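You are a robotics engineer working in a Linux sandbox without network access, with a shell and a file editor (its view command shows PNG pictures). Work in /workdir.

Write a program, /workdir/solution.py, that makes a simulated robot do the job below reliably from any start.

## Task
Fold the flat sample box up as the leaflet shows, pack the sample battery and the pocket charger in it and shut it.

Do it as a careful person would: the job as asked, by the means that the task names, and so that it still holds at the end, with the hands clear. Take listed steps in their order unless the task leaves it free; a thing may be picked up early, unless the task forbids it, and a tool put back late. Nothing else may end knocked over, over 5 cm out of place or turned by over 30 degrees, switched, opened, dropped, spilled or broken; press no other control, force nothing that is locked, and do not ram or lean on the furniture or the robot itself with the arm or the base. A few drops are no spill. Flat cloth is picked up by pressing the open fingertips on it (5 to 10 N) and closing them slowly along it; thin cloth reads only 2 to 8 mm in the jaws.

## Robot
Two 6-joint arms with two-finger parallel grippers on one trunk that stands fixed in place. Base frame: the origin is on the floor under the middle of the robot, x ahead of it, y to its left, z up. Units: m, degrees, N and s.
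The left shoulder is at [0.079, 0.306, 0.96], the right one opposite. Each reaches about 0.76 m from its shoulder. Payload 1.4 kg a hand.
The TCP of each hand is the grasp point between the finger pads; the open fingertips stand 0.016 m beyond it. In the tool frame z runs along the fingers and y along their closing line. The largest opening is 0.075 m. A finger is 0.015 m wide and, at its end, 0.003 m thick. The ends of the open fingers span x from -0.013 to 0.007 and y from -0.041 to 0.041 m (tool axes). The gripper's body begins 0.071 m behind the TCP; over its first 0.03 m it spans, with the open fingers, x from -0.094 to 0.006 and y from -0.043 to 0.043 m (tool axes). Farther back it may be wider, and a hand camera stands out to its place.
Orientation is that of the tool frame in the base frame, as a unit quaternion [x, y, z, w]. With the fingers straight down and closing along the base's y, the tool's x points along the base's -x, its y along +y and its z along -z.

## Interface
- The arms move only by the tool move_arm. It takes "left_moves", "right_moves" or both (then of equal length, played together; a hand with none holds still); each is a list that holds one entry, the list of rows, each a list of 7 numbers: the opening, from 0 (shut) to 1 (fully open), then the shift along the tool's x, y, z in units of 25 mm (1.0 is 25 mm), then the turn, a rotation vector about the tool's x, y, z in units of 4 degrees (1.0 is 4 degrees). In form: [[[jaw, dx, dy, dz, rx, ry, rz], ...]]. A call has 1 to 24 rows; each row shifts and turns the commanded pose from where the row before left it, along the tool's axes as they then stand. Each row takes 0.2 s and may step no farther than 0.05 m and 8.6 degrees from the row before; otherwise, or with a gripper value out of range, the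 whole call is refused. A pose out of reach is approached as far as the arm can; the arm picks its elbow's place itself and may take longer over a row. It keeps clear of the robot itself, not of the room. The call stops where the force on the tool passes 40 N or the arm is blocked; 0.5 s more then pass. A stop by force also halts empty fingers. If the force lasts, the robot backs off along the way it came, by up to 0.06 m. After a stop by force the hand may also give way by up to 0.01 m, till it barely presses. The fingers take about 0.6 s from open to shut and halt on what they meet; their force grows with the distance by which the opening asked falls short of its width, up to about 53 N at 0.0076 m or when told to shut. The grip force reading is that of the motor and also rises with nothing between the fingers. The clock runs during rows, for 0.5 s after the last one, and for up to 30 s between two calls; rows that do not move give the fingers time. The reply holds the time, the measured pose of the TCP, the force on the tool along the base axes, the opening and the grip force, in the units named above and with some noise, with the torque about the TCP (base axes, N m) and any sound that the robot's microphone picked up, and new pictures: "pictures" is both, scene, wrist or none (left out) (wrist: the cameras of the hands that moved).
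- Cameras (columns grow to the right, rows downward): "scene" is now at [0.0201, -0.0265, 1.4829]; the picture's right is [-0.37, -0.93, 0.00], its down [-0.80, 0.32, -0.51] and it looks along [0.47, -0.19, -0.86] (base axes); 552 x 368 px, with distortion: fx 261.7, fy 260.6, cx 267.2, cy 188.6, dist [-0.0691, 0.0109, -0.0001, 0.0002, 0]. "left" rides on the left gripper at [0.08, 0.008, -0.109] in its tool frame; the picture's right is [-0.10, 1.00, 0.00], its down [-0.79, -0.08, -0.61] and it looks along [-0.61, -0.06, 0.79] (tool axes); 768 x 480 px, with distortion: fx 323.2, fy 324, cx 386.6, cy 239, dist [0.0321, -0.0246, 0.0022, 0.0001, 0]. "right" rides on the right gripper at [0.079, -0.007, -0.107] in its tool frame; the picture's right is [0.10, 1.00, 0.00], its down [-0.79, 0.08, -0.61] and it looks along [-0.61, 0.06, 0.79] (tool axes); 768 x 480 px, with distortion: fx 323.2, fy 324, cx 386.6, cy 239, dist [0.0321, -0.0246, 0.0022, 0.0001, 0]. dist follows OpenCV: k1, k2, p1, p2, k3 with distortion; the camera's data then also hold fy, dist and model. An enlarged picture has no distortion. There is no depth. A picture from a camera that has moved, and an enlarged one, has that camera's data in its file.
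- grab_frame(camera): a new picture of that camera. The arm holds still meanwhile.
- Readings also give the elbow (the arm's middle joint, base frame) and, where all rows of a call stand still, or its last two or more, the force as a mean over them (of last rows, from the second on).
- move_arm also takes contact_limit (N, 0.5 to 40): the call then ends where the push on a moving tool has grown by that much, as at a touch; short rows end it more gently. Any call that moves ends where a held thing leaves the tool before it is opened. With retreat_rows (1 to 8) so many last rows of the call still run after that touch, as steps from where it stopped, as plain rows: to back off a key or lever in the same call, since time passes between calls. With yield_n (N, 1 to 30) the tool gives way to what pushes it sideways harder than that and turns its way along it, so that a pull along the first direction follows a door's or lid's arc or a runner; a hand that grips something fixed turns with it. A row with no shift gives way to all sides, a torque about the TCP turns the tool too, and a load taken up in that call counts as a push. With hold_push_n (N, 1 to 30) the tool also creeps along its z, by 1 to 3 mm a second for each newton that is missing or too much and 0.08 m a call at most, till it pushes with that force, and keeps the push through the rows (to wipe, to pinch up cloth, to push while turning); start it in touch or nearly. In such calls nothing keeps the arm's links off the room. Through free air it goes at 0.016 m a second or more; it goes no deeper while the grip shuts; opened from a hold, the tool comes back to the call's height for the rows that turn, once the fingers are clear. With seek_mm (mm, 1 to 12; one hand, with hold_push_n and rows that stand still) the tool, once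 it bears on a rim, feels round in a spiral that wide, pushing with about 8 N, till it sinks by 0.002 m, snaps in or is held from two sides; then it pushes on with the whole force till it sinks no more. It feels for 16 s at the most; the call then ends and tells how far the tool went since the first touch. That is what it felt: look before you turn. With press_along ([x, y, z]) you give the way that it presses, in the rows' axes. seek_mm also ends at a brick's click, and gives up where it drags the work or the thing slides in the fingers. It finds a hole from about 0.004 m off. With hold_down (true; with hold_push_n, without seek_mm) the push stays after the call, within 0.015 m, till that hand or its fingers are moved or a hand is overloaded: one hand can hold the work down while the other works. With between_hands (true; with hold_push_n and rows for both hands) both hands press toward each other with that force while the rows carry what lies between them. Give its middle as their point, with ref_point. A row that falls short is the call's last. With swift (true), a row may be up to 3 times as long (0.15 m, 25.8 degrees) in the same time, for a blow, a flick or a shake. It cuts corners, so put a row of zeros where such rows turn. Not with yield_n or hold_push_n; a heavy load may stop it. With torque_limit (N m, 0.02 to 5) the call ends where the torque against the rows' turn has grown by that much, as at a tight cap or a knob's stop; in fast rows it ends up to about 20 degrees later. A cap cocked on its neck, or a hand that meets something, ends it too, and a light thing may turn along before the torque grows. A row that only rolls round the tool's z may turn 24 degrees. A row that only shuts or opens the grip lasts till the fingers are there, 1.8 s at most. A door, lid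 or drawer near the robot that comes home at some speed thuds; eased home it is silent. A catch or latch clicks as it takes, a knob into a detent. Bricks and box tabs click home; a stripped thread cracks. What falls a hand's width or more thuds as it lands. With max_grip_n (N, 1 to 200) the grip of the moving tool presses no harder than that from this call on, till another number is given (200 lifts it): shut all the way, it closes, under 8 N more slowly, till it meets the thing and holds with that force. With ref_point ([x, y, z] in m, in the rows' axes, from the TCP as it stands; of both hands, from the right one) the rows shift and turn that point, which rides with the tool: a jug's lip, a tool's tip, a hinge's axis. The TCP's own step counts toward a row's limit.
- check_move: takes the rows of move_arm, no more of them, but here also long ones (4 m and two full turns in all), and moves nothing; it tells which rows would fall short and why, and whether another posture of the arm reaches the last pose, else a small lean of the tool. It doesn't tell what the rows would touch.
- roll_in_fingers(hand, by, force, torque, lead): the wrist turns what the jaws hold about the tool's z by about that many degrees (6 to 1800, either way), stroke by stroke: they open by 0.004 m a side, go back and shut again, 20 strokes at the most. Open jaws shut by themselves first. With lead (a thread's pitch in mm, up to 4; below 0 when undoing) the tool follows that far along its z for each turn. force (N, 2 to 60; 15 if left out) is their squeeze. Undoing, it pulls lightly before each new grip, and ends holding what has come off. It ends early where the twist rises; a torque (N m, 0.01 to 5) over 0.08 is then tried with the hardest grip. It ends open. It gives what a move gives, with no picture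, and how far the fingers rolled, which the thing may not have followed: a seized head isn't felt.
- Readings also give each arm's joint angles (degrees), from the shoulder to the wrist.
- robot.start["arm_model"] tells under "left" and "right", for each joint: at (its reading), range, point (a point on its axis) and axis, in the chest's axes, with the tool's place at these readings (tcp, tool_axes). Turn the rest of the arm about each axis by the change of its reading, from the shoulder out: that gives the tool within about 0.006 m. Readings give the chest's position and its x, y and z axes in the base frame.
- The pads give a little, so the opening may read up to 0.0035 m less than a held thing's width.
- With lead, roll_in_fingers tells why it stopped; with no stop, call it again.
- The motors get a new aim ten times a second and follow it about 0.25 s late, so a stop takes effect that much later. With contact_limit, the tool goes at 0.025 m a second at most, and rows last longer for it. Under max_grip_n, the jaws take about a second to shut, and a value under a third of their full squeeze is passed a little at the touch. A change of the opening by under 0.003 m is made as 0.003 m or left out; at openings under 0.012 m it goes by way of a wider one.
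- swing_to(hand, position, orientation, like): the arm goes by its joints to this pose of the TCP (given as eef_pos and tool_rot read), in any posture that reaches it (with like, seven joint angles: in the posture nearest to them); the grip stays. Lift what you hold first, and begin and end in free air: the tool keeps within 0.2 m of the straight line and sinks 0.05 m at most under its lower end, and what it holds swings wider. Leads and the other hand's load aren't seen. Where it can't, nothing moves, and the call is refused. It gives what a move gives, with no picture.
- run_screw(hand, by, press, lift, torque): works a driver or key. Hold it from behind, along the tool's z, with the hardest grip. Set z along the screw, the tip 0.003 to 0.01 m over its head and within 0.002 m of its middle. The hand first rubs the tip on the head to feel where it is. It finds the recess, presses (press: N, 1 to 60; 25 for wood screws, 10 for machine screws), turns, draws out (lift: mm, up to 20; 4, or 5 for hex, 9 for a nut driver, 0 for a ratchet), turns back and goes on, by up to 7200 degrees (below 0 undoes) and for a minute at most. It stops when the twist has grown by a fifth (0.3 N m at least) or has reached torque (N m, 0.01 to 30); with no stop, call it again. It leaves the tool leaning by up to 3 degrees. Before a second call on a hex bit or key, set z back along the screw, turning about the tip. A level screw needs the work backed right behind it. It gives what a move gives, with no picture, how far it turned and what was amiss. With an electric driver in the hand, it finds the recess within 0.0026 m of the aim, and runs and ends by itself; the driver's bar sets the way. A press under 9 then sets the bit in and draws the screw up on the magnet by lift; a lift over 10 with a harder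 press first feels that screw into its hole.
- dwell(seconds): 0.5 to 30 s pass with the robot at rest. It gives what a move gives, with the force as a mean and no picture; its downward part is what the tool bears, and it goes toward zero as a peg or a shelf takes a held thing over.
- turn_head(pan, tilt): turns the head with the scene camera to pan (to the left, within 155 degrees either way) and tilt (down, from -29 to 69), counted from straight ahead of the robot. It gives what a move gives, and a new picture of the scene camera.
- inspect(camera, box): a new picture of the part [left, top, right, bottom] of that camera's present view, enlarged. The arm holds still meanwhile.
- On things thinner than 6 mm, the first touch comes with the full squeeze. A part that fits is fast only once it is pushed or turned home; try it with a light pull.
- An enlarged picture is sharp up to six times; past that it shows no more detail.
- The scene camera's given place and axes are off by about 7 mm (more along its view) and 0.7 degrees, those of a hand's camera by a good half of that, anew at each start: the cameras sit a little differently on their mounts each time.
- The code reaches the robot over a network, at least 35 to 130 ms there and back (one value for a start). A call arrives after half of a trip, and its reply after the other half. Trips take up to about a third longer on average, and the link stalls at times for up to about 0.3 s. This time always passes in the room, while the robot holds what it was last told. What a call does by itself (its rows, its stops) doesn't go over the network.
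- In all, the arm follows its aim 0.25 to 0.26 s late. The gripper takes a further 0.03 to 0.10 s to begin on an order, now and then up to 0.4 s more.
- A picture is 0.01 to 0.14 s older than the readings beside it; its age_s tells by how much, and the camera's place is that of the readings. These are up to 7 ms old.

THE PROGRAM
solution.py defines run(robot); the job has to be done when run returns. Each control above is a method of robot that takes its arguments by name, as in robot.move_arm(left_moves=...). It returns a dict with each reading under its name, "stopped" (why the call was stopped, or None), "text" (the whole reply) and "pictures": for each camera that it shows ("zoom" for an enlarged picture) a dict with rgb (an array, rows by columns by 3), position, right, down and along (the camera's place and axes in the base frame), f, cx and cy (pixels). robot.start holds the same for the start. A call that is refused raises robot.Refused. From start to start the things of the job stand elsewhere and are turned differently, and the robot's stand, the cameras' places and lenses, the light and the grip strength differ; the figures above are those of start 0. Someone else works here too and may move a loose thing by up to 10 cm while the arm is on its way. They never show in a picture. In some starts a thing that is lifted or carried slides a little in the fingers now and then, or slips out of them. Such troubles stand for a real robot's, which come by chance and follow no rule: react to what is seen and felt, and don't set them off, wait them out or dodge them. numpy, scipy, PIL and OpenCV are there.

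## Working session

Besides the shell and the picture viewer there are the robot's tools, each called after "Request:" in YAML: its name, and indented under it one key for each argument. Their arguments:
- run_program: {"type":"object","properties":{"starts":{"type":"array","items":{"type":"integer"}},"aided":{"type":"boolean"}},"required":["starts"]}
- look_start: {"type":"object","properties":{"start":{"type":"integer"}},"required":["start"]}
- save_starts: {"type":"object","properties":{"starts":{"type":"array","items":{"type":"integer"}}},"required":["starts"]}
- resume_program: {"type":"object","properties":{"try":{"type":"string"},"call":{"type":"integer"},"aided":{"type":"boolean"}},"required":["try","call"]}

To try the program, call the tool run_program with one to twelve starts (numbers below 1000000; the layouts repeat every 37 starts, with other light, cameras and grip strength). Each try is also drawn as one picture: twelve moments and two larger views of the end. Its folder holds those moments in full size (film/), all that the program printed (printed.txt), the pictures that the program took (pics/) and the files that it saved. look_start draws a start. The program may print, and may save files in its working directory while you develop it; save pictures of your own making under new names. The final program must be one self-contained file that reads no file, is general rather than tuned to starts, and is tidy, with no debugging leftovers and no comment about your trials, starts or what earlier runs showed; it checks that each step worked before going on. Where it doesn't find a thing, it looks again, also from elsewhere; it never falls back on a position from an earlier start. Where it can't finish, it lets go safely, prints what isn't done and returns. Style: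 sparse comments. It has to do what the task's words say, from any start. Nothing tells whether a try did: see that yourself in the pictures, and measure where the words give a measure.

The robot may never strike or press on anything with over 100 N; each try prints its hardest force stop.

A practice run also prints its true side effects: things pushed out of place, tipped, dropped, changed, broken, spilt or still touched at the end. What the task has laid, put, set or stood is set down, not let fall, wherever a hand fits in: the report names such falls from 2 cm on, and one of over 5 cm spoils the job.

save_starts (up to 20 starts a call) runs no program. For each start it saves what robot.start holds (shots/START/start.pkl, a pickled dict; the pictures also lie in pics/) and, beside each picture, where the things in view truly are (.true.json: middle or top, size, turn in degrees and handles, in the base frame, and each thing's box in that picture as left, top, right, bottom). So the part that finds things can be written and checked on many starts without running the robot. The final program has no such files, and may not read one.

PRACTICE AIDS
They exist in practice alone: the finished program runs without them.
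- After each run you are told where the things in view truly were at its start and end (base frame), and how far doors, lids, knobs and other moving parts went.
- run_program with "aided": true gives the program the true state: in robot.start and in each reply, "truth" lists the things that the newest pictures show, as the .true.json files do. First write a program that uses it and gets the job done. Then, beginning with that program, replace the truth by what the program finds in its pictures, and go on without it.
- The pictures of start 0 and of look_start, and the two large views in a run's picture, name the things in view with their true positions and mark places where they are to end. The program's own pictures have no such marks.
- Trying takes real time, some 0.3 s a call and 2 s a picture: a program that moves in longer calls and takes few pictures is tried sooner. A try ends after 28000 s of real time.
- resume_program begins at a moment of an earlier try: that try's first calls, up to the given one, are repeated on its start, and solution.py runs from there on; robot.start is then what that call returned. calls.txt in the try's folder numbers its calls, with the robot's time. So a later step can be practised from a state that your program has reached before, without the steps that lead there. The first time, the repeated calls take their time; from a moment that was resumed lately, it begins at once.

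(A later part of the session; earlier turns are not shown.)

```bash
cd /workdir && cat src/a_arm.py src/b_rig.py
```

```text
"""Fold the flat sample box, pack the battery and the charger in it, and shut it."""
import collections
import contextlib
import copy
import functools
import itertools

import cv2
import numpy as np
from scipy.ndimage import map_coordinates
from scipy.spatial import cKDTree
from scipy.spatial.transform import Rotation

X, Y, Z = np.eye(3)
ZERO = np.zeros(3)
TABLE = 0.74
HANDS = ('left', 'right')
OPENING = 0.075
PINCH = 0.005  # the share of it that holds card firmly
TIP = 0.016 * Z
STIFFNESS = np.array([80, 80, 80, 10, 10, 10.0])


def vec(*values):
    return np.array(values, float)


def unit(v):
    return np.asarray(v, float) / np.linalg.norm(v)


def cross(a, b):
    return np.stack([a[..., 1] * b[..., 2] - a[..., 2] * b[..., 1],
                     a[..., 2] * b[..., 0] - a[..., 0] * b[..., 2],
                     a[..., 0] * b[..., 1] - a[..., 1] * b[..., 0]], -1)


def expm(v):
    return cv2.Rodrigues(np.asarray(v, float))[0]


def logm(R):
    return Rotation.from_matrix(R).as_rotvec()


def rot(axis, degrees):
    return expm(axis * np.radians(degrees))


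def sincos(degrees):
    return np.sin(np.radians(degrees)), np.cos(np.radians(degrees))


def wrap(degrees, period=360):
    return (degrees + period / 2) % period - period / 2


def tool(azimuth, tilt=0, roll=0):
    """Fingers down, the hand's camera looking toward azimuth, fingers tilted that way."""
    return rot(Z, azimuth) @ rot(Y, -tilt) @ np.diag([-1.0, 1, -1]) @ rot(Z, roll)


def tool_axes(x, z):
    return np.c_[x, cross(z, x), z]


def climb(score, x, steps, rounds=4):
    """Pattern search for the highest score, with steps that halve from round to round."""
    best = score(x)
    for size in 0.5 ** np.arange(rounds):
        better = True
        while better:
            better = False
            for step in np.vstack([steps, -steps]) * size:
                while (value := score(x + step)) > best:
                    x, best, better = x + step, value, True
    return x, best


class Hitch(Exception):
    """A step cannot go on as planned."""


class Pose:
    """A place for the fingertips (or the point `at` beside them), and the force they exert."""

    def __init__(self, point, R, jaw=None, force=ZERO, at=ZERO):
        self.tip, self.R, self.jaw, self.force, self.at = point - R @ at, R, jaw, force, at

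    def but(self, shift=ZERO, jaw=None, force=ZERO):
        jaw = self.jaw if jaw is None else jaw
        return Pose(self.tip + self.R @ self.at + shift, self.R, jaw, force, self.at)


# The hand and forearm as balls (x, y, z, radius in mm), each set in its own link's frame.
FINGER = np.array([[0, 1, -5, 4], [-5, 3, -15, 6], [2, 4, -28, 5], [-20, 4, -28, 6], [0, 8, -50, 8],
                   [-20, 8, -50, 9], [-40, 8, -52, 7], [-3, 13, -75, 11], [-30, 13, -75, 13],
                   [-57, 13, -75, 13], [-84, 13, -78, 10]]) / 1e3
GUARD = np.array([[-9, 22, -6, 4], [-61, 8, -30, 3]]) / 1e3
PALM = np.array([[x, 23, z, 18] for x in (-74, -44, -14) for z in (-107, -135)]
                + [[-96, 24, -77, 5], [-7, 40, -93, 5], [-75, 48, -93, 4], [-45, 4, -169, 29],
                   [-92, 11, -128, 4], [-26, 18, -147, 10], [30, 0, -140, 9], [50, 8, -135, 8],
                   [88, 3, -137, 19]]) / 1e3
WRIST = np.array([[4, 30, 12, 30], [14, 41, -13, 16], [1, 11, -3, 29], [-13, 38, -12, 20]]) / 1e3
LINK = np.array([[-17, -3, 2, 49], [-80, 12, -78, 20], [-66, -6, -62, 39], [-11, 15, -9, 35],
                 [19, 0, 6, 47], [-74, 0, -39, 33]]) / 1e3
FOREARM = np.array([[-47, 0, 21, 39], [-104, 0, 25, 38], [-150, 0, 23, 42],
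                    [-196, 0, 21, 55]]) / 1e3
UPPER_ARM = np.array([[0, 0, z, r] for z, r in ((110, 34), (145, 36), (180, 44), (220, 60),
                                                (264, 75))]) / 1e3
LOAD = np.array([[x, y, -4, 9] for x in (-35, 0, 35) for y in (-17, 17)]) / 1e3
SOLID = slice(0, -2 * len(GUARD))


def gap(a, b):
    squares = (a[:, None, :3] ** 2).sum(2) + (b[:, :3] ** 2).sum(1) - 2 * a[:, :3] @ b[:, :3].T
    return (np.sqrt(np.maximum(squares, 0)) - a[:, 3:] - b[:, 3]).min()


def trunk_gap(balls):
    dx, dz = balls[:, 0] - 0.166, balls[:, 2] - 0.868
    outside = np.hypot(np.maximum(dx, 0), np.maximum(dz, 0))
    return (outside + np.minimum(np.maximum(dx, dz), 0) - balls[:, 3]).min()


class Arm:
    """Kinematics of one arm, with the learnt difference between its readings and the truth."""
    JOINTS = [0, 1, 3, 4, 5, 6]

    def __init__(self, start, name):
        model, chest = start['arm_model'][name], np.array(start['chest position'])
        at, axis, point, limits = (np.array(model[k])[self.JOINTS]
                                   for k in ('at', 'axis', 'point', 'range'))
        self.name, self.side, self.flip = name, 1 if name == 'left' else -1, np.ones(3)
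        self.at, self.limits = np.radians(at), np.radians(limits + [0.7, -0.7]).T
        self.axis, self.point = np.array([unit(a) for a in axis]), point + chest
        self.tcp = model['tcp'] + chest
        self.R0 = Rotation.from_matrix(np.array(model['tool_axes']).T).as_matrix()
        self.error = np.zeros(9)  # six joint offsets and a shift of the whole arm
        self.doubt = np.diag([.015, .012, .012, .04, .04, .03, .013, .013, .006]) ** 2
        self.mounts, self.sightings = [], 0
        self.read(start)
        self.command, self.aim, self.jaw = (self.p, self.R), self.q, min(1, self.width / OPENING)

    def mirror(self):
        m = self.flip = vec(1, -1, 1)
        self.side, self.axis, self.point = -self.side, -self.axis * m, self.point * m
        (self.tcp, self.R0), (self.p, self.R), self.command = (
            (p * m, R * np.outer(m, m))
            for p, R in ((self.tcp, self.R0), (self.p, self.R), self.command))

    def read(self, reply):
        m = self.flip
        self.p = reply[self.name + '_eef_pos'] * m
        self.R = Rotation.from_quat(reply[self.name + '_tool_rot']).as_matrix() * np.outer(m, m)
        self.width = reply[self.name + '_grip_width']
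        self.joints = np.array(reply[self.name + '_joint angles'])
        self.q = self.ik(self.p, self.R, np.radians(self.joints[self.JOINTS]))[0]

    def fk(self, q):
        R, t, points, axes = np.eye(3), ZERO, np.empty((6, 3)), np.empty((6, 3))
        for k in range(6):
            points[k], axes[k] = R @ self.point[k] + t, R @ self.axis[k]
            R = R @ expm(self.axis[k] * (q[k] - self.at[k]))
            t = points[k] - R @ self.point[k]
        return R @ self.tcp + t, R @ self.R0, points, axes

    def ik(self, p, R, q, offsets=0):
        for _ in range(40):
            tcp, S, points, axes = self.fk(q + offsets)
            miss = np.concatenate([p - tcp, 0.2 * logm(R @ S.T)])
            J = np.vstack([cross(axes, tcp - points).T, 0.2 * axes.T])
            J = J * (np.clip(q + J.T @ miss, *self.limits) != q)
            damping = 1e-5 + 0.1 * np.linalg.norm(miss)
            step = np.linalg.solve(J.T @ J + damping * np.eye(6), J.T @ miss)
            q = np.clip(q + step, *self.limits)
            if step @ step < 1e-7:
                break
        return q, np.linalg.norm(miss)

    def real(self, q=None):
        p, R = self.fk((self.q if q is None else q) + self.error[:6])[:2]
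        return p + R @ TIP + self.error[6:], R

    def lag(self, pose):
        tip, R = self.real()
        return pose.tip - tip + (pose.R - R) @ pose.at

    def solve(self, tip, R, seed=None):
        """The joint readings at which the fingertips truly lie at this pose, and the miss."""
        if seed is None:
            heading = np.arctan2(0.3 - tip[1] * self.side, tip[0] - 0.06)
            seed = np.r_[heading, np.radians([35, 90, 35, 90, 0])]
            roll = logm(self.fk(seed)[1].T @ R)[2] * (self.axis[5] @ self.R0[:, 2])
            seed[5] = np.clip(roll, -1.9, 1.9)
        return self.ik(tip - R @ TIP - self.error[6:], R, seed, self.error[:6])

    def jacobian(self, q, at=ZERO):
        tcp, R, points, axes = self.fk(q + self.error[:6])
        return np.vstack([cross(axes, tcp + R @ (TIP + at) - points).T, axes.T])

    def loaded(self, q, pose):
        """The command under which the soft joints rest at q and exert the pose's force."""
        return np.clip(q + self.jacobian(q, pose.at)[:3].T @ pose.force / STIFFNESS, *self.limits)

    def slack(self, q, command):
        """Roughly how far the hand is from a joint's end or from a straight elbow."""
        return min(0.15 * np.abs(command - self.limits).min(), 0.55 * (1 - np.cos(q[2] / 2)) - 0.004)

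    def felt(self, at=ZERO):
        torque = STIFFNESS * (self.ik(*self.command, self.q)[0] - self.q)
        weight = 1 / vec(1, 1, 1, .12, .12, .12)
        J = self.jacobian(self.q, at)[:3].T
        return np.linalg.lstsq(J * weight[:, None], torque * weight, rcond=None)[0]

    def learn(self, tip, R, noise):
        p, S = self.real()
        H = np.c_[self.jacobian(self.q), np.eye(6)[:, :3]]
        miss = np.r_[tip - p, logm(R @ S.T)]
        spread = H @ self.doubt @ H.T + noise + np.diag([.001] * 3 + [.007] * 3) ** 2
        if miss @ np.linalg.solve(spread, miss) < 60:
            gain = self.doubt @ H.T @ np.linalg.inv(spread)
            self.error, self.doubt = self.error + gain @ miss, self.doubt - gain @ H @ self.doubt
            self.sightings += 1

    def balls(self, q, jaw, true=True):
        """The arm's body, where it truly is or where the robot believes it to be."""
        p, R, points, axes = self.fk(q + self.error[:6] * true)
        width, load = (self.width, LOAD) if self.laden() else (jaw * OPENING, LOAD[:0])
        tip, half, M = p + R @ TIP, R[:, 1] * width / 2, R * [1, -1, 1]
        forearm = cross(unit(points[3] - points[2]), axes[3])
        wrist, link, fore, upper = (np.c_[cross(y, z), y, z] for y, z in (
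            (axes[4], axes[5]), (axes[3], axes[4]), (axes[3], forearm),
            (axes[1], unit(points[2] - points[1]))))
        parts = ((FINGER, tip + half, R), (FINGER, tip - half, M), (PALM, tip, R), (PALM, tip, M),
                 (WRIST, points[4], wrist), (LINK, points[3], link), (FOREARM, points[3], fore),
                 (UPPER_ARM, points[1], upper), (load, tip, R),
                 (GUARD, tip + half, R), (GUARD, tip - half, M))
        centres = np.concatenate([origin + b[:, :3] @ S.T for b, origin, S in parts])
        return np.c_[centres + self.error[6:] * true, np.concatenate([b[:, 3] for b, *_ in parts])]

    def laden(self):
        return self.jaw == 0 and self.width > 0.03

    def body(self, q, jaw, command=None):
        return self.balls(q, jaw), self.balls(q if command is None else command, jaw, False)

    def outline(self):
        """The whole arm as balls, for leaving it out of a picture."""
        joints = self.fk(self.q)[2]
        return np.r_[self.balls(self.q, self.width / OPENING, False)[SOLID],
                     np.c_[np.linspace(joints[1], joints[2], 8), [0.05] * 8],
                     np.c_[np.linspace(joints[2], joints[3], 8), [0.045] * 8]]
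def arms_gap(body, other):
    return min(gap(body[0], other[0]) - 0.004, gap(body[1], other[1]) - 0.01)


def room(body, other, obstacles):
    """How far an arm is from the other arm, the trunk and the obstacles."""
    return min(arms_gap(body, other), trunk_gap(body[1]) - 0.01, gap(body[0][SOLID], obstacles) + 0.005)


class Rig:
    """Moves the arms through true poses. Left and right swap when the world is mirrored."""

    def __init__(self, robot):
        self.robot, self.clicks = robot, 0
        self.left, self.right = self.arms = [Arm(robot.start, name) for name in HANDS]

    def obstacles(self):
        return np.zeros((1, 4))

    def other(self, arm):
        return self.right if arm is self.left else self.left

    def call(self, control, **arguments):
        try:
            reply = getattr(self.robot, control)(**arguments)
        except self.robot.Refused as refusal:
            raise Hitch(str(refusal))
        if 'left_eef_pos' in reply:
            for arm in self.arms:
                arm.read(reply)
        self.clicks += str(reply.get('heard')).count('click')
        return reply

    def wait(self, seconds):
        self.call('dwell', seconds=seconds)

    def legs(self, arm, way, q=None):
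        jaw = arm.jaw
        for pose in way:
            q, miss = arm.solve(pose.tip, pose.R, q)
            if miss > 0.02:
                raise Hitch('a pose is out of reach')
            jaw = jaw if pose.jaw is None else pose.jaw
            yield q, arm.loaded(q, pose), jaw

    def rows(self, ways, step, turn):
        """The rows of each arm, each with the aim and command that it leaves behind."""
        length = max(map(len, ways.values()))
        legs = [self.legs(arm, way + way[-1:] * (length - len(way)), arm.aim)
                for arm, way in ways.items()]
        rows, now = {arm: [] for arm in ways}, {arm: arm.command for arm in ways}
        for leg in zip(*legs):
            moves = {}
            for arm, (q, command, jaw) in zip(ways, leg):
                (p, R), (goal, S) = now[arm], arm.fk(command)[:2]
                moves[arm] = q, jaw, goal - p, logm(R.T @ S)
            count = 1 + int(max(max(np.linalg.norm(shift) / step,
                                    np.degrees(np.linalg.norm(spin)) / turn)
                                for _, _, shift, spin in moves.values()))
            for arm, (q, jaw, shift, spin) in moves.items():
                for _ in range(count):
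                    p, R = now[arm]
                    row = np.r_[jaw, R.T @ shift * arm.flip / 0.025 / count,
                                np.degrees(spin) * arm.flip * arm.flip[1] / 4 / count]
                    now[arm] = p + shift / count, R @ expm(spin / count)
                    rows[arm].append((row.tolist(), q, now[arm]))
        return rows

    def go(self, ways, step=0.02, turn=8, **options):
        """Plays a list of poses for each arm in ways, pose by pose together."""
        rows = self.rows(ways, step, turn)
        for first in range(0, max(map(len, rows.values())), 24):
            played = {arm: rows[arm][first:first + 24] for arm in rows}
            moves = {arm.name + '_moves': [[row for row, *_ in played[arm]]] for arm in rows}
            reply = self.call('move_arm', **moves, **options)
            trouble = None
            for arm in rows:
                row, arm.aim, arm.command = played[arm][-1]
                arm.jaw = row[0]
                short = [reply[key] for key in reply if key.startswith(arm.name + ' hand')]
                if short or reply['stopped']:
                    arm.aim, arm.command = arm.q, (arm.p, arm.R)
                    trouble = reply['stopped'] or short[0]
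            if trouble:
                raise Hitch(trouble)

    def arrive(self, goals):
        """Leads the commands on till the fingertips have been drawn level with their goals."""
        leads = dict.fromkeys(goals, ZERO)
        for _ in range(4):
            lags = {arm: arm.lag(pose) * [1, 1, 0] for arm, pose in goals.items()}
            if max(map(np.linalg.norm, lags.values())) < 0.002:
                break
            leads = {arm: leads[arm] + lags[arm].clip(-0.012, 0.012) for arm in goals}
            self.go({arm: [pose.but(leads[arm], force=pose.force)] * 2 for arm, pose in goals.items()})

    def track(self, ways, patience=1, ignored=ZERO):
        """Plays the poses one by one, with extra force where the fingers lag; gives that force."""
        extra = dict.fromkeys(ways, ZERO)
        for poses in zip(*ways.values()):
            goals = dict(zip(ways, poses))
            for _ in range(patience):
                self.go({arm: [pose.but(force=pose.force + extra[arm])] for arm, pose in goals.items()},
                        step=0.012, turn=5)
                lags = [lag - (lag @ ignored) * ignored for lag in map(Arm.lag, ways, poses)]
                extra = {arm: np.clip(extra[arm] + 200 * lag, -5, 5) for arm, lag in zip(ways, lags)}
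                if np.abs(lags).max() < 0.005:
                    break
        return extra

    def expect(self, arm, pose):
        if np.linalg.norm(arm.lag(pose)) > 0.016:
            raise Hitch('the fingers are off their mark')

    def route(self, arm, goal, jaw):
        """A path of the joints to goal, with detours where the direct one is tight."""
        other, obstacles, random = self.other(arm), self.obstacles(), np.random.default_rng(0)
        other = other.body(other.aim, other.jaw)

        def space(q):
            body = arm.body(q, jaw)
            lowest = (body[0][SOLID, 2] - body[0][SOLID, 3]).min()
            return min(room(body, other, obstacles), lowest - TABLE + 0.005, 0.1 * (q[2] - 0.3))

        def shifted(q, shift):
            tip, R = arm.real(q)
            return arm.solve(tip + shift, R, q)[0]

        def astray(q):
            return shifted(q, random.normal(vec(0, 0.04 * arm.side, 0.06), 0.04))

        def detours():
            yield []
            for up in np.outer((0.04, 0.08, 0.12, 0.16), Z):
                for shares in ((0.5,), (0.3, 0.85), (0.15, 0.7), (0, 1)):
                    yield [shifted(arm.aim + u * (goal - arm.aim), up) for u in shares]
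            for _ in range(60):
                a, b = astray(arm.aim), astray(goal)
                yield [a, b]
                yield [a, np.clip(random.normal(astray((a + b) / 2), 0.15), *arm.limits), b]

        def points(via, step):
            path = [arm.aim, *via, goal]
            return [a + (b - a) * u for a, b in zip(path, path[1:]) for u in
                    np.linspace(0, 1, int(np.abs(b - a) @ [5, 5, 4, 2.5, 2, 1] / step) + 2)[1:]]

        ends = [(arm.real(q)[0], space(q)) for q in (arm.aim, goal)]
        best, best_slack = [], -1
        for via in detours():
            slack = 1
            for q in points(via, 0.25)[:-1]:
                tip = arm.real(q)[0]
                wanted = min(there + 0.15 * np.linalg.norm(tip - end) for end, there in ends)
                slack = min(slack, space(q) - min(0.025, wanted - 0.002))
                if slack < best_slack:
                    break
            if slack > best_slack:
                best, best_slack = via, slack
            if slack >= 0:
                break
        return points(best, 0.8)

    def travel(self, goals):
        """Takes one arm after the other through free air to its goal."""
        for arm, pose in goals.items():
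            q, miss = arm.solve(pose.tip, pose.R)
            if miss > 0.02:
                raise Hitch('a pose is out of reach')
            jaw = arm.jaw if pose.jaw is None else pose.jaw
            path = self.route(arm, q, max(jaw, arm.jaw))
            self.go({arm: [Pose(*arm.real(q), jaw) for q in path]}, step=0.048, turn=8.5)

    def park(self):
        if any(arm.jaw <= PINCH and arm.width > 0.001 for arm in self.arms):
            raise Hitch('something is caught between the fingers')
        for arm in sorted(self.arms, key=lambda arm: -arm.p[2]):
            rest = vec(0.27, 0.5 * arm.side, 0.96)
            if np.linalg.norm(arm.real()[0] - rest) > 0.05:
                self.travel({arm: Pose(rest, tool(0))})

    def reset_commands(self):
        """Makes the robot's commanded poses the ones that are kept here."""
        for arm in self.arms:
            arm.aim, arm.command = arm.q, arm.fk(arm.q)[:2]
            p, R = arm.command
            orientation = Rotation.from_matrix(R * np.outer(arm.flip, arm.flip)).as_quat()
            self.call('swing_to', hand=arm.name, position=(p * arm.flip).tolist(),
                      orientation=orientation.tolist(), like=arm.joints.tolist())

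    def set_down(self, arm):
        tip, R = arm.real()
        for z in np.arange(tip[2], TABLE - 0.015, -0.01):
            self.go({arm: [Pose(vec(*tip[:2], z), R)]})
            if arm.felt()[2] < -5:
                break

    def let_go(self):
        """Sets down and opens what is gripped, and backs both hands off along their fingers."""
        for arm in sorted(self.arms, key=lambda arm: -arm.p[2]):
            if arm.laden():
                with contextlib.suppress(Hitch):
                    self.set_down(arm)
            tip, R = arm.real()
            if tip[2] < TABLE + 0.2 or arm.width > 0.001:
                jaw = min(1, arm.width / OPENING + 0.25) if arm.width > 0.001 else 0
                here, back = Pose(tip, R, jaw), -0.04 * R[:, 2]
                arm.aim = arm.q
                for way in ([Pose(tip, R), here, here, here], [here.but(back)],
                            [here.but(back + 0.03 * Z)]):
                    with contextlib.suppress(Hitch):
                        self.go({arm: way}, max_grip_n=200)
```

```bash
cd /workdir && cat src/c_box.py src/d_sight.py
```

```text
Panel = collections.namedtuple('Panel', 'parent hinge axis outline')
CARD = 0.0015  # half the card's thickness
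FRONT = ('front wall', 'wall top', 'inner wall')
BACK = ('back wall', 'lid', 'flap')
TRAY = FRONT + ('far side', 'near side', 'far front ear', 'near front ear')


def part(kind, sx):
    return ('far ' if sx > 0 else 'near ') + kind


def lineage(name):
    return [name] + lineage(PANELS[name].parent) if name != 'floor' else []


def cut_panels():
    """The flat blank about the middle of its floor: x to the far side, y to the lid."""
    panels = {}

    def add(name, parent, outward, corners):
        outline = np.c_[cv2.convexHull(np.float32(corners))[:, 0], np.zeros(len(corners))] / 1e3
        panels[name] = Panel(parent, outward * (outline @ outward).min(), cross(outward, Z), outline)

    for name, parent, (y0, y1), (x0, x1) in (
            ('floor', None, (-66.5, 66.5), (86.5, 86.5)),
            ('front wall', 'floor', (-66.5, -124.7), (88, 88)),
            ('wall top', 'front wall', (-124.7, -131.6), (86.5, 86.5)),
            ('inner wall', 'wall top', (-131.6, -189.2), (83.7, 81.2)),
            ('back wall', 'floor', (66.5, 124.4), (86.3, 86.3)),
            ('lid', 'back wall', (124.4, 247.5), (82.4, 82.4)),
            ('flap', 'lid', (247.5, 297.8), (76.8, 65.4))):
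        add(name, parent, Y * np.sign(y1), [(x0, y0), (x1, y1), (-x1, y1), (-x0, y0)])
    side = np.array([(86.5, -63.3), (144.5, -63.3), (144.5, 63.3), (86.5, 63.3)])
    ear = np.array([(90, 63.3), (142.8, 63.3), (142.8, 104), (133, 124), (90, 124)])
    wing = np.array([(82, 132), (91.5, 133.5), (103, 142), (115.5, 158), (131, 185), (131, 222),
                     (82, 241)])
    for sx in (1, -1):
        add(part('side', sx), 'floor', X * sx, side * [sx, 1])
        add(part('front ear', sx), part('side', sx), -Y, ear * [sx, -1])
        add(part('back ear', sx), part('side', sx), Y, ear * [sx, 1])
        add(part('wing', sx), 'lid', X * sx, wing * [sx, 1])
    return panels


def edge_samples(outline, step, trim):
    """Points along an anticlockwise outline, their outward normals and the lengths they cover."""
    samples = []
    for a, b in zip(outline, np.roll(outline, -1, 0)):
        length = np.linalg.norm(b - a)
        if length > 0.009:
            count, along = max(2, int(length / step)), (b - a) / length
            samples += [(a + along * u, cross(along, Z), length / count)
                        for u in np.linspace(trim, length - trim, count)]
    return [np.array(column) for column in zip(*samples)]


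def area_samples(outline, step=0.016):
    low, high = outline.min(0), outline.max(0)
    xs, ys = (np.linspace(a, b, int((b - a) / step) + 2) for a, b in zip(low[:2], high[:2]))
    polygon = np.float32(outline[:, :2])
    return np.array([(x, y, 0) for x in xs for y in ys
                     if cv2.pointPolygonTest(polygon, (x, y), True) > -0.003])


PANELS = cut_panels()
EDGES = {name: edge_samples(panel.outline, 0.009, 0.004) for name, panel in PANELS.items()}
AREAS = {name: area_samples(panel.outline) for name, panel in PANELS.items()}
HALF_OUTLINE = np.array([
    (32, -189.2), (34, -192.4), (62, -192.4), (64, -189.2), (81.2, -189.2), (83.7, -131.6),
    (88, -126.5), (90, -124), (133, -124), (142.8, -104), (142.8, -64.3), (144.5, -64.3),
    (144.5, 64.3), (142.8, 64.3), (142.8, 104), (133, 124), (90, 124), (86.3, 125.6), (82.4, 132),
    (91.5, 133.5), (103, 142), (115.5, 158), (131, 185), (131, 222), (82.4, 241), (82.4, 248.7),
    (76.8, 248.7), (65.4, 297.8)]) @ np.eye(3)[:2] / 1e3
OUTLINE = edge_samples(np.r_[HALF_OUTLINE, HALF_OUTLINE[::-1] * [-1, 1, 1]], 0.004, 0.003)


class Box:
    """The box at a place (x, y, yaw) with its creases at given angles."""

    def __init__(self, place, angles=()):
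        self.place, self.B = np.array(place, float), rot(Z, place[2])
        self.angles = {**dict.fromkeys(PANELS, 0.0), **dict(angles)}
        self.frames = {None: (self.B, vec(*place[:2], TABLE + CARD))}

    def __getitem__(self, name):
        return self.angles[name]

    def moved(self, place):
        return Box(place, self.angles)

    def bent(self, names, *angles):
        names = [names] if isinstance(names, str) else names
        return Box(self.place, {**self.angles, **dict(zip(names, angles))})

    def frame(self, name):
        if name not in self.frames:
            panel = PANELS[name]
            R, origin = self.frame(panel.parent)
            S = R @ rot(panel.axis, self[name]) if self[name] else R
            self.frames[name] = S, origin + (R - S) @ panel.hinge
        return self.frames[name]

    def axes(self, name):
        return self.frame(name)[0].T

    def put(self, name, points):
        R, origin = self.frame(name)
        return origin + points @ R.T

    def at(self, name, x, y, z=0):
        return self.put(name, vec(x, y, z))

    def local(self, points):
        return (points - self.at('floor', 0, 0)) @ self.B

    def cloud(self, names=PANELS):
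        points = np.concatenate([self.put(name, AREAS[name]) for name in names])
        return np.c_[points, np.zeros(len(points))]

    def solids(self):
        return [self.put(name, np.r_[panel.outline + CARD * Z, panel.outline - CARD * Z])
                for name, panel in PANELS.items()]

    def visible_edges(self, eye):
        """Points on the panels' edges that no other panel hides, with a step along each edge."""
        points = np.concatenate([self.put(name, EDGES[name][0]) for name in PANELS])
        steps = np.concatenate([cross(Z, normal) * length[:, None] @ self.axes(name)
                                for name, (_, normal, length) in EDGES.items()])
        seen = np.ones(len(points), bool)
        for name, (rim, normal, _) in EDGES.items():
            R, origin = self.frame(name)
            local, viewer = (points - origin) @ R, (eye - origin) @ R
            behind = np.flatnonzero(local[:, 2] * np.sign(viewer[2]) < -0.002)
            local = local[behind]
            hits = local + (viewer - local) * local[:, 2:] / (local[:, 2:] - viewer[2])
            seen[behind[(hits @ normal.T < (rim * normal).sum(1)).all(1)]] = False
        return points[seen], steps[seen]


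class Item:
    """A thing to pack: its size (length, width, height), and its place along the box's x."""

    def __init__(self, name, size, blue, berth):
        self.name, self.size, self.blue, self.berth = name, vec(*size), blue, berth
        self.place, self.packed = None, False

    def moved(self, place):
        item = copy.copy(self)
        item.place = place
        return item

    def in_berth(self, box):
        return self.moved(vec(*box.at('floor', self.berth, 0.004)[:2], box.place[2] + 90))

    def put(self, fractions):
        fractions = np.array(list(fractions))
        return vec(*self.place[:2], TABLE) + fractions * self.size @ rot(Z, self.place[2]).T

    def top(self):
        return self.put([(0, 0, 1)])[0]

    def solids(self):
        return [self.put(itertools.product((-0.5, 0.5), (-0.5, 0.5), (0, 1)))]

    def cloud(self):
        points = self.put(itertools.product(np.linspace(-0.5, 0.5, 5), (-0.5, 0, 0.5), [1]))
        return np.c_[points, np.zeros(len(points))]
APEX = vec(0.0059, 0, 0.0144)  # where the fingertips' outline peaks in a hand camera's picture


class Picture:
    def __init__(self, data, arms):
        flip = arms[0].flip
        self.rgb, self.position = data['rgb'], data['position'] * flip
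        self.axes = (np.array([data[key] for key in ('right', 'down', 'along')]) * flip).T
        self.f, self.centre = vec(data['f'], data.get('fy', data['f'])), vec(data['cx'], data['cy'])
        self.dist = np.array(data.get('dist', [0] * 5), float)
        self.size = np.array(self.rgb.shape[1::-1])
        self.clear = np.ones(self.rgb.shape[:2], np.uint8)
        for arm in arms:
            self.hide(arm.outline())

    def hide(self, balls):
        for (x, y, z), radius in zip((balls[:, :3] - self.position) @ self.axes, balls[:, 3]):
            if z > radius + 0.04 and np.hypot(x, y) < 2.5 * z:
                radius = (radius + min(0.016, 0.08 * z)) * np.linalg.norm([x, y, z]) / z ** 2
                centre = self.centre + self.f * vec(x, y) / z
                cv2.circle(self.clear, centre.astype(int).tolist(), int(radius * self.f[0]), 0, -1)

    def moved(self, shift, turn):
        picture = copy.copy(self)
        picture.position, picture.axes = self.position + shift, turn @ self.axes
        return picture

    def project(self, points):
        local = (points - self.position) @ self.axes
        x, y = np.moveaxis(local[..., :2] / np.maximum(local[..., 2:], 1e-3), -1, 0)
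        k1, k2, p1, p2, _ = self.dist
        r = np.minimum(x * x + y * y, 3)
        k = 1 + k1 * r + k2 * r * r
        return self.centre + self.f * np.stack([x * k + 2 * p1 * x * y + p2 * (r + 2 * x * x),
                                                y * k + 2 * p2 * x * y + p1 * (r + 2 * y * y)], -1)

    def ray(self, pixel):
        plain = cv2.undistortPoints(((pixel - self.centre) / self.f)[None, None], np.eye(3), self.dist)
        return self.axes @ np.r_[plain[0, 0], 1]

    def align(self, box, reaches):
        """Moves the camera till the flat blank's outline fits; also gives the fit's information."""
        rgb = self.rgb.astype(np.float32)
        white = np.median(rgb[rgb[..., 2] >= np.percentile(rgb[..., 2], 75)], 0)
        warmth = cv2.GaussianBlur(rgb[..., 0] / white[0] - rgb[..., 2] / white[2], (0, 0), 0.7)
        light = (rgb / white).mean(2)
        rim, outward = box.put('floor', OUTLINE[0] + CARD * Z), OUTLINE[1] @ box.B.T
        picture = self
        for reach in reaches:
            pixels = picture.project(rim)
            inside = ((pixels > 4) & (pixels < self.size - 5)).all(1)
            if inside.sum() < 40:
                return None
            points, normals, pixels = rim[inside], outward[inside], pixels[inside]
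            along = picture.project(points + 0.001 * cross(Z, normals)) - pixels
            across = along[:, ::-1] * [1, -1] / np.linalg.norm(along, axis=1)[:, None]
            out = picture.project(points + 0.001 * normals) - pixels
            across *= np.sign((across * out).sum(1))[:, None]
            scan = np.arange(-reach - 2, reach + 2.01, 0.5)
            profile = sample(warmth, pixels[:, None] + across[:, None] * scan[:, None])
            drop, scan = profile[:, :-4] - profile[:, 4:], scan[2:-2]
            peak = np.argmax(drop * (1 - 0.3 * np.abs(scan) / reach), 1).clip(1, len(scan) - 2)
            a, b, c = (drop[np.arange(len(peak)), peak + k] for k in (-1, 0, 1))
            found = scan[peak] + 0.25 * np.clip((a - c) / np.minimum(a - 2 * b + c, -1e-6), -2, 2)
            good = (b > 0.08) & (sample(light, pixels + across * (found + 7)[:, None]) > 0.45)
            trust = good * np.where(((points - picture.position) * normals).sum(1) < 0, 0.3, 1)
            J = np.stack([((picture.moved(d[:3], expm(d[3:])).project(points) - pixels) * across)
                          .sum(1) / 1e-4 for d in np.eye(6) * 1e-4], 1)
            change, damping = np.zeros(6), np.diag([1, 1, 1, .04, .04, .04]) * (40 * reach) ** 2
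            for _ in range(6):
                miss = found - J @ change
                weight = trust / (1 + (4 * miss / reach) ** 2) ** 2
                information = J.T @ (J * weight[:, None])
                change = np.linalg.solve(information + damping, J.T @ (weight * found))
            picture = picture.moved(change[:3], expm(change[3:]))
        fitting = (good & (np.abs(miss) < 1.5)).sum()
        return (picture, information) if fitting > max(60, 0.7 * good.sum()) else None

    def mount_error(self, arm):
        """How far the open fingertips show from where the camera's given place puts them."""
        light = cv2.GaussianBlur(self.rgb.max(2).astype(np.float32), (0, 0), 0.6)
        span, rays = arm.width + 0.003, []
        for sy in (-1, 1):
            u, v = self.project(arm.p + arm.R @ (APEX + sy * span / 2 * Y)).astype(int)
            window = cv2.resize(light[v - 40:v + 50, u - 40:u + 40], None, fx=4, fy=4,
                                interpolation=cv2.INTER_CUBIC)
            dark, bright = np.percentile(window[-40:], 12), np.percentile(window[:120], 40)
            labels = cv2.connectedComponents(np.uint8(window < (dark + bright) / 2))[1]
            if bright < dark + 40 or not labels[-1].any():
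                return None
            y, x = np.nonzero(labels == np.bincount(labels[-1])[1:].argmax() + 1)
            top = y < y.min() + 14
            if y.min() < 10 or not 100 < top.sum() < 450:
                return None
            ray = self.ray((vec(x[top].mean(), y[top].mean()) + 0.5) / 4 + (u - 40.5, v - 40.5))
            rays.append(ray @ arm.R / np.linalg.norm((ray @ arm.R)[::2]))
        apex = np.mean(rays, 0) * span / (rays[1][1] - rays[0][1])
        return (self.position - arm.p) @ arm.R + apex - APEX


def sample(image, pixels):
    return map_coordinates(image, [pixels[..., 1], pixels[..., 0]], order=1, mode='nearest')


def disc(radius):
    return cv2.getStructuringElement(cv2.MORPH_ELLIPSE, (2 * int(radius) + 1,) * 2)


def crowding(pixels, tx, ty, length, span=9):
    """How many edges fall together at each point; they have to share its evidence."""
    pairs = cKDTree(pixels).query_pairs(span, output_type='ndarray')
    i, j = np.r_[pairs, pairs[:, ::-1]].T
    dx, dy = (pixels[j] - pixels[i]).T
    along, across = np.abs(dx * tx[i] + dy * ty[i]), dx * ty[i] - dy * tx[i]
    shares = length[j] * (1 - along / span) * np.exp(-(across / 3) ** 2)
    return np.maximum((length + np.bincount(i, shares, len(pixels))) / span, 1)


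class TopView:
    """A picture redrawn as it falls on the table, in colours relative to the table's."""

    def __init__(self, picture, low, high, scale):
        self.eye, self.low, self.scale = picture.position, np.array(low), scale
        x, y = np.meshgrid(*(np.arange(a, b, scale) for a, b in zip(low, high)))
        self.grid = np.dstack([x, y])
        pixels = np.float32(picture.project(np.dstack([x, y, np.full_like(x, TABLE)])))
        rgb = np.float32(cv2.remap(picture.rgb, pixels, None, cv2.INTER_LINEAR))
        self.clear = cv2.remap(picture.clear, pixels, None, cv2.INTER_NEAREST) > 0
        shown = rgb[self.clear] if self.clear.any() else np.ones((1, 3))
        dim, bright = np.percentile(shown[:, 2], (60, 90))
        rgb /= np.maximum(np.median(shown[(shown[:, 2] >= dim) & (shown[:, 2] <= bright)], 0), 1)
        self.light, self.blue = rgb.mean(2), rgb[..., 2] - rgb[..., 0] > 0.14
        self.warmth = (rgb[..., 0] - rgb[..., 2]) / (rgb[..., 0] + rgb[..., 2] + 0.1)
        self.card = self.evidence(np.clip((self.warmth - 0.115) / 0.05, -1, 1))
        self.card[cv2.dilate(np.uint8(self.blue), disc(0.003 / scale)) > 0] = 0
        smooth = cv2.GaussianBlur(np.log(self.light + 0.1), (0, 0), 0.9)
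        gx, gy = (cv2.Sobel(smooth, cv2.CV_32F, *d) * self.clear / 8 for d in ((1, 0), (0, 1)))
        self.slopes = [cv2.GaussianBlur(g, (0, 0), 1.2) for g in (gx * gx, gx * gy, gy * gy)]

    def evidence(self, votes):
        return np.float32(np.where(self.clear, votes, 0))

    def pixels(self, points):
        rays = points - self.eye
        on_table = self.eye[:2] + rays[:, :2] * (TABLE - self.eye[2]) / np.minimum(rays[:, 2:], -0.01)
        return (on_table - self.low) / self.scale

    def silhouette(self, thing, shape=None, shift=0):
        mask = np.zeros(shape or self.light.shape, np.uint8)
        for solid in thing.solids():
            corners = np.int32((self.pixels(solid) + shift) * 16)
            cv2.fillConvexPoly(mask, cv2.convexHull(corners), 1, shift=4)
        return mask

    def covered(self, things, margin):
        mask = sum(map(self.silhouette, things), np.zeros(self.light.shape, np.uint8))
        return cv2.dilate(mask, disc(margin / self.scale)) > 0

    def cover(self, thing, evidence):
        """The area of the thing's outline that looks like it, less what does not, in mm2."""
        mask = self.silhouette(thing)
        return cv2.mean(evidence, mask)[0] * cv2.countNonZero(mask) * (1e3 * self.scale) ** 2

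    def agreement(self, thing, evidence):
        """From 1 down: how well the outline is filled, and how free the band round it is."""
        mask = self.silhouette(thing)
        band = cv2.dilate(mask, disc(0.012 / self.scale)) > cv2.dilate(mask, disc(0.003 / self.scale))
        inside, outside = evidence[mask > 0], evidence[band]
        return min(inside.sum() / (np.abs(inside).sum() + 0.02 * inside.size + 1),
                   -outside.sum() / (np.abs(outside).sum() + 1) + 0.2)

    def locate(self, thing, evidence, yaws, radius):
        """The thing at its best place in the whole view."""
        half, found = int(radius / self.scale), []
        shift = half - (thing.place[:2] - self.low) / self.scale
        for yaw in yaws:
            mask = self.silhouette(thing.moved(vec(*thing.place[:2], yaw)), (2 * half + 1,) * 2, shift)
            kernel = np.float32(2 * mask) - cv2.dilate(mask, disc(0.016 / self.scale))
            fit = cv2.filter2D(evidence, -1, kernel, borderType=cv2.BORDER_CONSTANT)
            _, score, _, (u, v) = cv2.minMaxLoc(fit)
            found.append((score, *self.grid[v, u], yaw))
        return thing.moved(vec(*max(found)[1:]))

    def settle(self, thing, evidence):
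        steps = np.diag([3 * self.scale, 3 * self.scale, 3])
        return thing.moved(climb(lambda x: self.cover(thing.moved(x), evidence), thing.place, steps)[0])

    def match(self, box):
        points, steps = box.visible_edges(self.eye)
        pixels = self.pixels(points)
        along = self.pixels(points + steps) - pixels
        length = np.linalg.norm(along, axis=1) + 1e-6
        (tx, ty), (xx, xy, yy) = along.T / length, (sample(g, pixels) for g in self.slopes)
        energy = np.maximum(ty * ty * xx - 2 * tx * ty * xy + tx * tx * yy, 0)
        weight = length * (xx + yy > 0) / crowding(pixels, tx, ty, length)
        edges = (energy / (energy + 0.02 ** 2) - 0.35) @ weight * 1e3 * self.scale
        sunk = max(0, TABLE - points[:, 2].min())
        return self.cover(box, self.card) + 5 * edges - 2e5 * sunk

    def fit(self, box, loose, groups=()):
        """Refines the place and the loose creases, after trying all angles for each group."""
        for group in groups:
            scan = np.arange(0, 110, (4, 10, 15)[len(group) - 1])
            tried = [box.bent(group, *a) for a in itertools.product(scan, repeat=len(group))]
            tried = sorted(tried, key=lambda b: -self.cover(b, self.card))[:60]
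            tried = sorted(tried, key=lambda b: -self.match(b))[:2 * len(group) - 1] + [box]
            box = max((self.refine(b, group, 2) for b in tried), key=self.match)
        return self.refine(box, sorted(loose), 4)

    def refine(self, box, names, rounds):
        def shaped(x):
            return box.moved(x[:3]).bent(names, *x[3:])

        def score(x):
            return self.match(shaped(x)) - 8 * np.abs(x - start)[3:].sum()

        start = np.r_[box.place, [box[name] for name in names]]
        steps = list(np.diag([0.003, 0.003, 1.5] + [6] * len(names)))
        steps += [steps[3 + k] - steps[3 + names.index(PANELS[name].parent)]
                  for k, name in enumerate(names)
                  if PANELS[name].parent in names and name in FRONT + BACK]
        return shaped(climb(score, start, np.array(steps), rounds)[0])

    def looks_like(self, item):
        """Evidence for the item: its colour, and the label that this colour surrounds."""
        dark = (self.light < 0.6) & (self.warmth < 0.15) & ~self.blue
        mask = np.uint8((self.blue if item.blue else dark) & self.clear)
        for contour in cv2.findContours(mask, cv2.RETR_LIST, cv2.CHAIN_APPROX_SIMPLE)[0]:
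            hull = cv2.convexHull(contour)
            if cv2.contourArea(hull) * self.scale ** 2 < 2 * item.size[0] * item.size[1]:
                cv2.fillConvexPoly(mask, hull, 1)
        return self.evidence(2.0 * mask - 1)


class Table:
    """The table's front edge, its free spots, and the leaflet as a wall of points."""

    def __init__(self, view, things):
        taken = view.covered(things, 0.02)
        self.edge = self.front_edge(view, view.clear & ~taken)
        x, y = view.grid[..., 0], view.grid[..., 1]
        printed = (view.slopes[0] + view.slopes[2] > 0.03 ** 2) & view.clear & ~taken
        printed = np.uint8(printed & (x > self.edge + 0.1) & (np.abs(y) < 0.42))
        for operation in (cv2.MORPH_CLOSE, cv2.MORPH_OPEN):
            printed = cv2.morphologyEx(printed, operation, disc(0.012 / view.scale))
        feet = [view.grid[row, printed[row].argmax()] for row in np.flatnonzero(printed.any(1))[::4]]
        self.wall = np.array([(x + 0.45 * up, y, TABLE + up, 0.01) for x, y in feet if x < 0.8
                              for up in np.arange(0, 0.28, 0.025)] + [(1, 0, TABLE, 0)])
        bare = (view.light > 0.7) & (np.abs(view.warmth) < 0.07) & view.clear & (printed == 0)
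        depth = cv2.distanceTransform(np.uint8((bare | taken) & (x > self.edge)), cv2.DIST_L2, 5)
        self.spots = view.grid[::3, ::3][depth[::3, ::3] * view.scale > 0.055]

    @staticmethod
    def front_edge(view, free):
        """The x of the farthest line across the view at which the light drops toward the robot."""
        light = np.where(free, np.log(view.light + 0.1), np.nan)
        drop = np.roll(light, -2, 1) - np.roll(light, 2, 1)
        xs = np.arange(0.17, 0.42, 0.002)
        x, slope, y = np.meshgrid(xs, np.linspace(-0.04, 0.04, 9), np.arange(-0.4, 0.4, 0.01),
                                  indexing='ij')
        drops = sample(drop, (np.stack([x + slope * y, y], -1) - view.low) / view.scale)
        score = (np.nansum(drops.clip(-0.1, 0.4), 2) / (np.isfinite(drops).sum(2) + 2)).max(1)
        last = xs[score >= min(0.13, score.max())][-1]
        return xs[np.argmax(score * (xs > last - 0.02) * (xs <= last))]
```

```bash
cd /workdir && cat src/e_cell.py
```

```text
WHOLE_TABLE = (0.1, -0.7), (0.9, 0.7)


class Cell(Rig):
    """The rig with its cameras, and what it knows of the box, the items and the table."""

    def __init__(self, robot):
        super().__init__(robot)
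        self.box = self.table = self.pan = self.overview = None
        self.items = [Item('battery', (0.085, 0.05, 0.017), True, -0.034),
                      Item('charger', (0.068, 0.044, 0.018), False, 0.036)]
        self.head_error, self.pressed = (ZERO, np.eye(3)), False

    def placed_items(self, but=None):
        return [item.in_berth(self.box) if item.packed else item for item in self.items
                if item.place is not None and not (but and but.name == item.name)]

    def obstacles(self, but=None):
        if self.table is None:
            return super().obstacles()
        clouds = [thing.cloud() for thing in [self.box] + self.placed_items(but)]
        return np.concatenate(clouds + [self.table.wall])

    def face(self, pan):
        if pan != self.pan:
            reply = self.call('turn_head', pan=pan, tilt=60)
            self.pan, self.overview = pan, Picture(reply['pictures']['scene'], self.arms)

    def head_picture(self, low, high):
        """An enlarged picture of that part of the table."""
        corners = self.overview.project(
            np.array([(x, y, TABLE) for x, y in itertools.product(*zip(low, high))]))
        size = self.overview.size
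        half = size / 2 * np.clip((np.ptp(corners, axis=0) / size).max(), 0.17, 1)
        middle = np.clip((corners.min(0) + corners.max(0)) / 2, half, size - half)
        frame = np.r_[middle - half, middle + half].round().astype(int).tolist()
        reply = self.call('inspect', camera='scene', box=frame)
        picture = Picture(reply['pictures']['zoom'], self.arms)
        (shift, turn), axes = self.head_error, picture.axes
        return picture.moved(axes @ shift, axes @ turn @ axes.T)

    def hand_picture(self, arm):
        picture = Picture(self.call('grab_frame', camera=arm.name)['pictures'][arm.name], self.arms)
        if arm.jaw == 1 and (mount := picture.mount_error(arm)) is not None:
            arm.mounts += [mount] if np.abs(mount).max() < 0.015 else []
        tip, R = arm.real()
        turn, mount = R @ arm.R.T, np.median(arm.mounts or [ZERO], 0)
        position = tip - R @ (TIP + mount) + turn @ (picture.position - arm.p)
        return picture.moved(position - picture.position, turn)

    def view(self, low, high, scale, arm=None):
        picture = self.hand_picture(arm) if arm else self.head_picture(low, high)
        return TopView(picture, low, high, scale)

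    def lookouts(self):
        """Brings one camera after the other to bear on the table; None stands for the head's."""
        for pan in (0, 25, -25):
            self.face(pan)
            yield None
        for arm in self.arms:
            self.travel({arm: Pose(vec(0.33, 0.24 * arm.side, 0.99), tool(-20 * arm.side), 0)})
            yield arm
            self.park()

    def around_box(self):
        corners = self.box.put('floor', np.array(list(itertools.product((-0.17, 0.17), (-0.22, 0.33), [0]))))
        return corners.min(0)[:2] - [0, 0.02], corners.max(0)[:2] + [0.07, 0.02]

    def box_view(self):
        self.face(0)
        view = self.view(*self.around_box(), 0.001)
        view.card[view.covered(self.placed_items(), 0.012) & (view.card < 0)] = 0
        return view

    def feel_card(self, arm):
        if arm.width < 0.0009:
            raise Hitch('the card is not between the fingers')

    def see(self, *groups):
        """Measures the box anew; the creases in groups may have any angle by now."""
        loose = {parent for group in groups for name in group for parent in lineage(name)}
        if self.clicks >= 2:
            self.box = self.box.bent(TRAY, 90, 81, 98, 90, 90, 90, 90)
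            loose, groups = loose - set(TRAY), [group for group in groups if group[0] not in TRAY]
        elif FRONT in groups:
            loose |= set(TRAY)
        lookouts = self.lookouts()
        while True:
            view = self.box_view()
            box = view.fit(self.box, loose, groups)
            if view.agreement(box, view.card) > 0.78:
                roll = box['wall top'] + box['inner wall']
                top = min(0.6 * roll, 81)
                self.box = box.bent(FRONT[1:], top, roll - top)
                return
            if (arm := next(lookouts, False)) is False:
                raise Hitch('the box is not to be seen')
            view = self.view(*WHOLE_TABLE, 0.004, arm)
            yaws = self.box.place[2] + np.arange(-48, 49, 6)
            self.box = view.settle(view.locate(self.box, view.card, yaws, 0.34), view.card)
            self.park()

    def spot(self, item, arm=None, radius=0.1):
        """The item as a close look near its supposed place shows it, or None."""
        view = self.view(item.place[:2] - radius, item.place[:2] + radius, 0.0015, arm)
        evidence = view.looks_like(item)
        item = view.settle(view.locate(item, evidence, range(0, 180, 10), 0.08), evidence)
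        return item if view.agreement(item, evidence) > 0.65 else None

    def find(self, item):
        self.face(0)
        guess, item.place = item.moved(item.place), None
        if guess.place is not None and (found := self.spot(guess)):
            item.place = found.place
            return
        for arm in self.lookouts():
            view = self.view(*WHOLE_TABLE, 0.004, arm)
            evidence = view.looks_like(item)
            for _ in range(3):
                guess = view.locate(item.moved(vec(0.45, 0, 0)), evidence, range(0, 180, 15), 0.08)
                if found := self.spot(guess, arm):
                    item.place = found.place
                    return
                evidence[np.linalg.norm(view.grid - guess.place[:2], axis=2) < 0.06] = -1
        raise Hitch(f'the {item.name} is not to be seen')

    def survey(self):
        """Finds the blank, the items and the table. A lid lying to the right mirrors the world."""
        for arm in self.lookouts():
            view = self.view(*WHOLE_TABLE, 0.004, arm)
            box = view.locate(Box((0.42, 0, 0)), view.card, range(-180, 180, 6), 0.34)
            self.box = view.settle(box, view.card)
            if view.agreement(self.box, view.card) > 0.7:
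                break
        x, y, yaw = self.box.place
        if abs(yaw) > 90:
            self.left, self.right, self.pan = self.right, self.left, None
            self.box = Box((x, -y, wrap(180 - yaw)))
            for arm in self.arms:
                arm.mirror()
        self.park()
        self.head_error = ZERO, np.eye(3)
        self.see()
        picture = self.head_picture(*self.around_box())
        if fit := picture.align(self.box, (8, 5, 4, 3, 3, 3)):
            self.head_error = ((fit[0].position - picture.position) @ picture.axes,
                               picture.axes.T @ fit[0].axes)
        for item in self.items:
            self.find(item)
        self.face(0)
        self.table = Table(self.view(*WHOLE_TABLE, 0.004), [self.box] + self.items)

    def approach(self, goals):
        """Brings the hands up to the box, and checks that it still lies where it was seen."""
        self.travel(goals)
        view = self.box_view()
        box = view.refine(self.box, [], 2)
        if (np.abs(box.place - self.box.place) > (0.008, 0.008, 4)).any():
            raise Hitch('the box has moved')

    def sight(self, arm, pose):
        """Learns the arm's error from its camera's picture of the flat blank."""
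        self.approach({arm: pose})
        picture, (tip, R) = self.hand_picture(arm), arm.real()
        view = TopView(picture, *self.around_box(), 0.004)
        seen = view.settle(self.box, view.card)
        turn = self.box.B @ seen.B.T
        eye = self.box.at('floor', 0, 0) + turn @ (picture.position - seen.at('floor', 0, 0))
        if fit := picture.moved(eye - picture.position, turn).align(self.box, (30, 20, 12, 8, 5, 4, 3, 3)):
            turn = fit[0].axes @ picture.axes.T
            lever, J = turn @ (tip - picture.position), np.eye(6)
            J[:3, 3:] = cross(np.eye(3), lever).T
            noise = 0.16 * J @ np.linalg.inv(fit[1] + 1e-3 * np.eye(6)) @ J.T
            arm.learn(fit[0].position + lever, turn @ R, noise)

    def calibrate(self, count):
        spots = (((-0.05, 0.14, 0.08), -30, 0), ((-0.08, 0.04, 0.08), -75, 30),
                 ((0.06, 0.03, 0.06), -60, 15), ((-0.06, 0.09, 0.05), 0, 20),
                 ((-0.02, 0.11, 0.05), -100, 15), ((-0.02, 0.08, 0.09), -45, 10))
        for arm in self.arms:
            for offset, azimuth, tilt in spots[arm.sightings:] + spots[:arm.sightings]:
                if arm.sightings < count:
                    tip = self.box.at('floor', 0, 0.04) + vec(*offset) * [1, arm.side, 1]
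                    tip[0] = np.clip(tip[0], 0.3, min(0.46, self.table.wall[:, 0].min() - 0.11))
                    poses = [Pose(point, tool(azimuth * arm.side, tilt), 1)
                             for point in np.linspace(tip, (0.35, 0.2 * arm.side, tip[2]), 12)]
                    self.sight(arm, roomy(poses, lambda pose: leeway(self, {arm: [pose]})))
            self.park()


class Rehearsal:
    """Stands in for the cell, to tell the least room that an action leaves with the box elsewhere."""
    other = Rig.other

    def __init__(self, cell, place, action):
        self.left, self.right, self.table, self.clicks = cell.left, cell.right, cell.table, 0
        self.box, self.joints, self.jaws, self.bodies = cell.box.moved(place), {}, {}, {}
        self.swept = [self.box.cloud()]
        self.rooms = [gap(self.swept[0], self.table.wall) - 0.012, place[0] - self.table.edge - 0.05]
        action(self)
        self.least = min(self.rooms)

    def wait(self, *_):
        pass

    feel_card = expect = wait

    def approach(self, goals):
        self.go({arm: [pose] for arm, pose in goals.items()})

    def go(self, ways, **_):
        for poses in itertools.zip_longest(*ways.values()):
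            for arm, pose in zip(ways, poses):
                if pose:
                    self.take(arm, pose)
            if len(self.bodies) == 2:
                self.rooms.append(arms_gap(*self.bodies.values()) + 0.004)

    def track(self, ways, *_):
        self.go(ways)
        return dict.fromkeys(ways, ZERO)

    def take(self, arm, pose):
        q, miss = arm.solve(pose.tip, pose.R, self.joints.get(arm))
        self.joints[arm], command = q, arm.loaded(q, pose)
        self.jaws[arm] = self.jaws.get(arm, 0) if pose.jaw is None else pose.jaw
        true, believed = self.bodies[arm] = arm.body(q, self.jaws[arm], command)
        self.swept.append(true[SOLID][true[SOLID, 2] - true[SOLID, 3] < TABLE + 0.03])
        self.rooms += [arm.slack(q, command) - miss, trunk_gap(believed) - 0.018,
                       gap(true[SOLID], self.table.wall)]
        x, _, z = pose.tip + pose.R @ pose.at - (self.table.edge, 0, TABLE)
        if pose.force[2] < -5:
            self.rooms.append(x + (0.03 if z > 0.02 else -0.004))
        elif pose.force[2] < 0 and z < 0.005:
            self.rooms.append(abs(x + 0.004) - 0.014)


def leeway(cell, ways):
    """The least room that the arms have along these ways."""
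    rehearsal = Rehearsal(cell, cell.box.place, lambda stand_in: stand_in.go(ways))
    return min(rehearsal.rooms[2:])


def roomy(options, space, enough=0.015):
    """The first option that leaves space enough, or else the one that leaves most."""
    tried = []
    for option in options:
        tried.append((space(option), option))
        if tried[-1][0] >= enough:
            break
    return max(tried, key=lambda pair: pair[0])[1]
```

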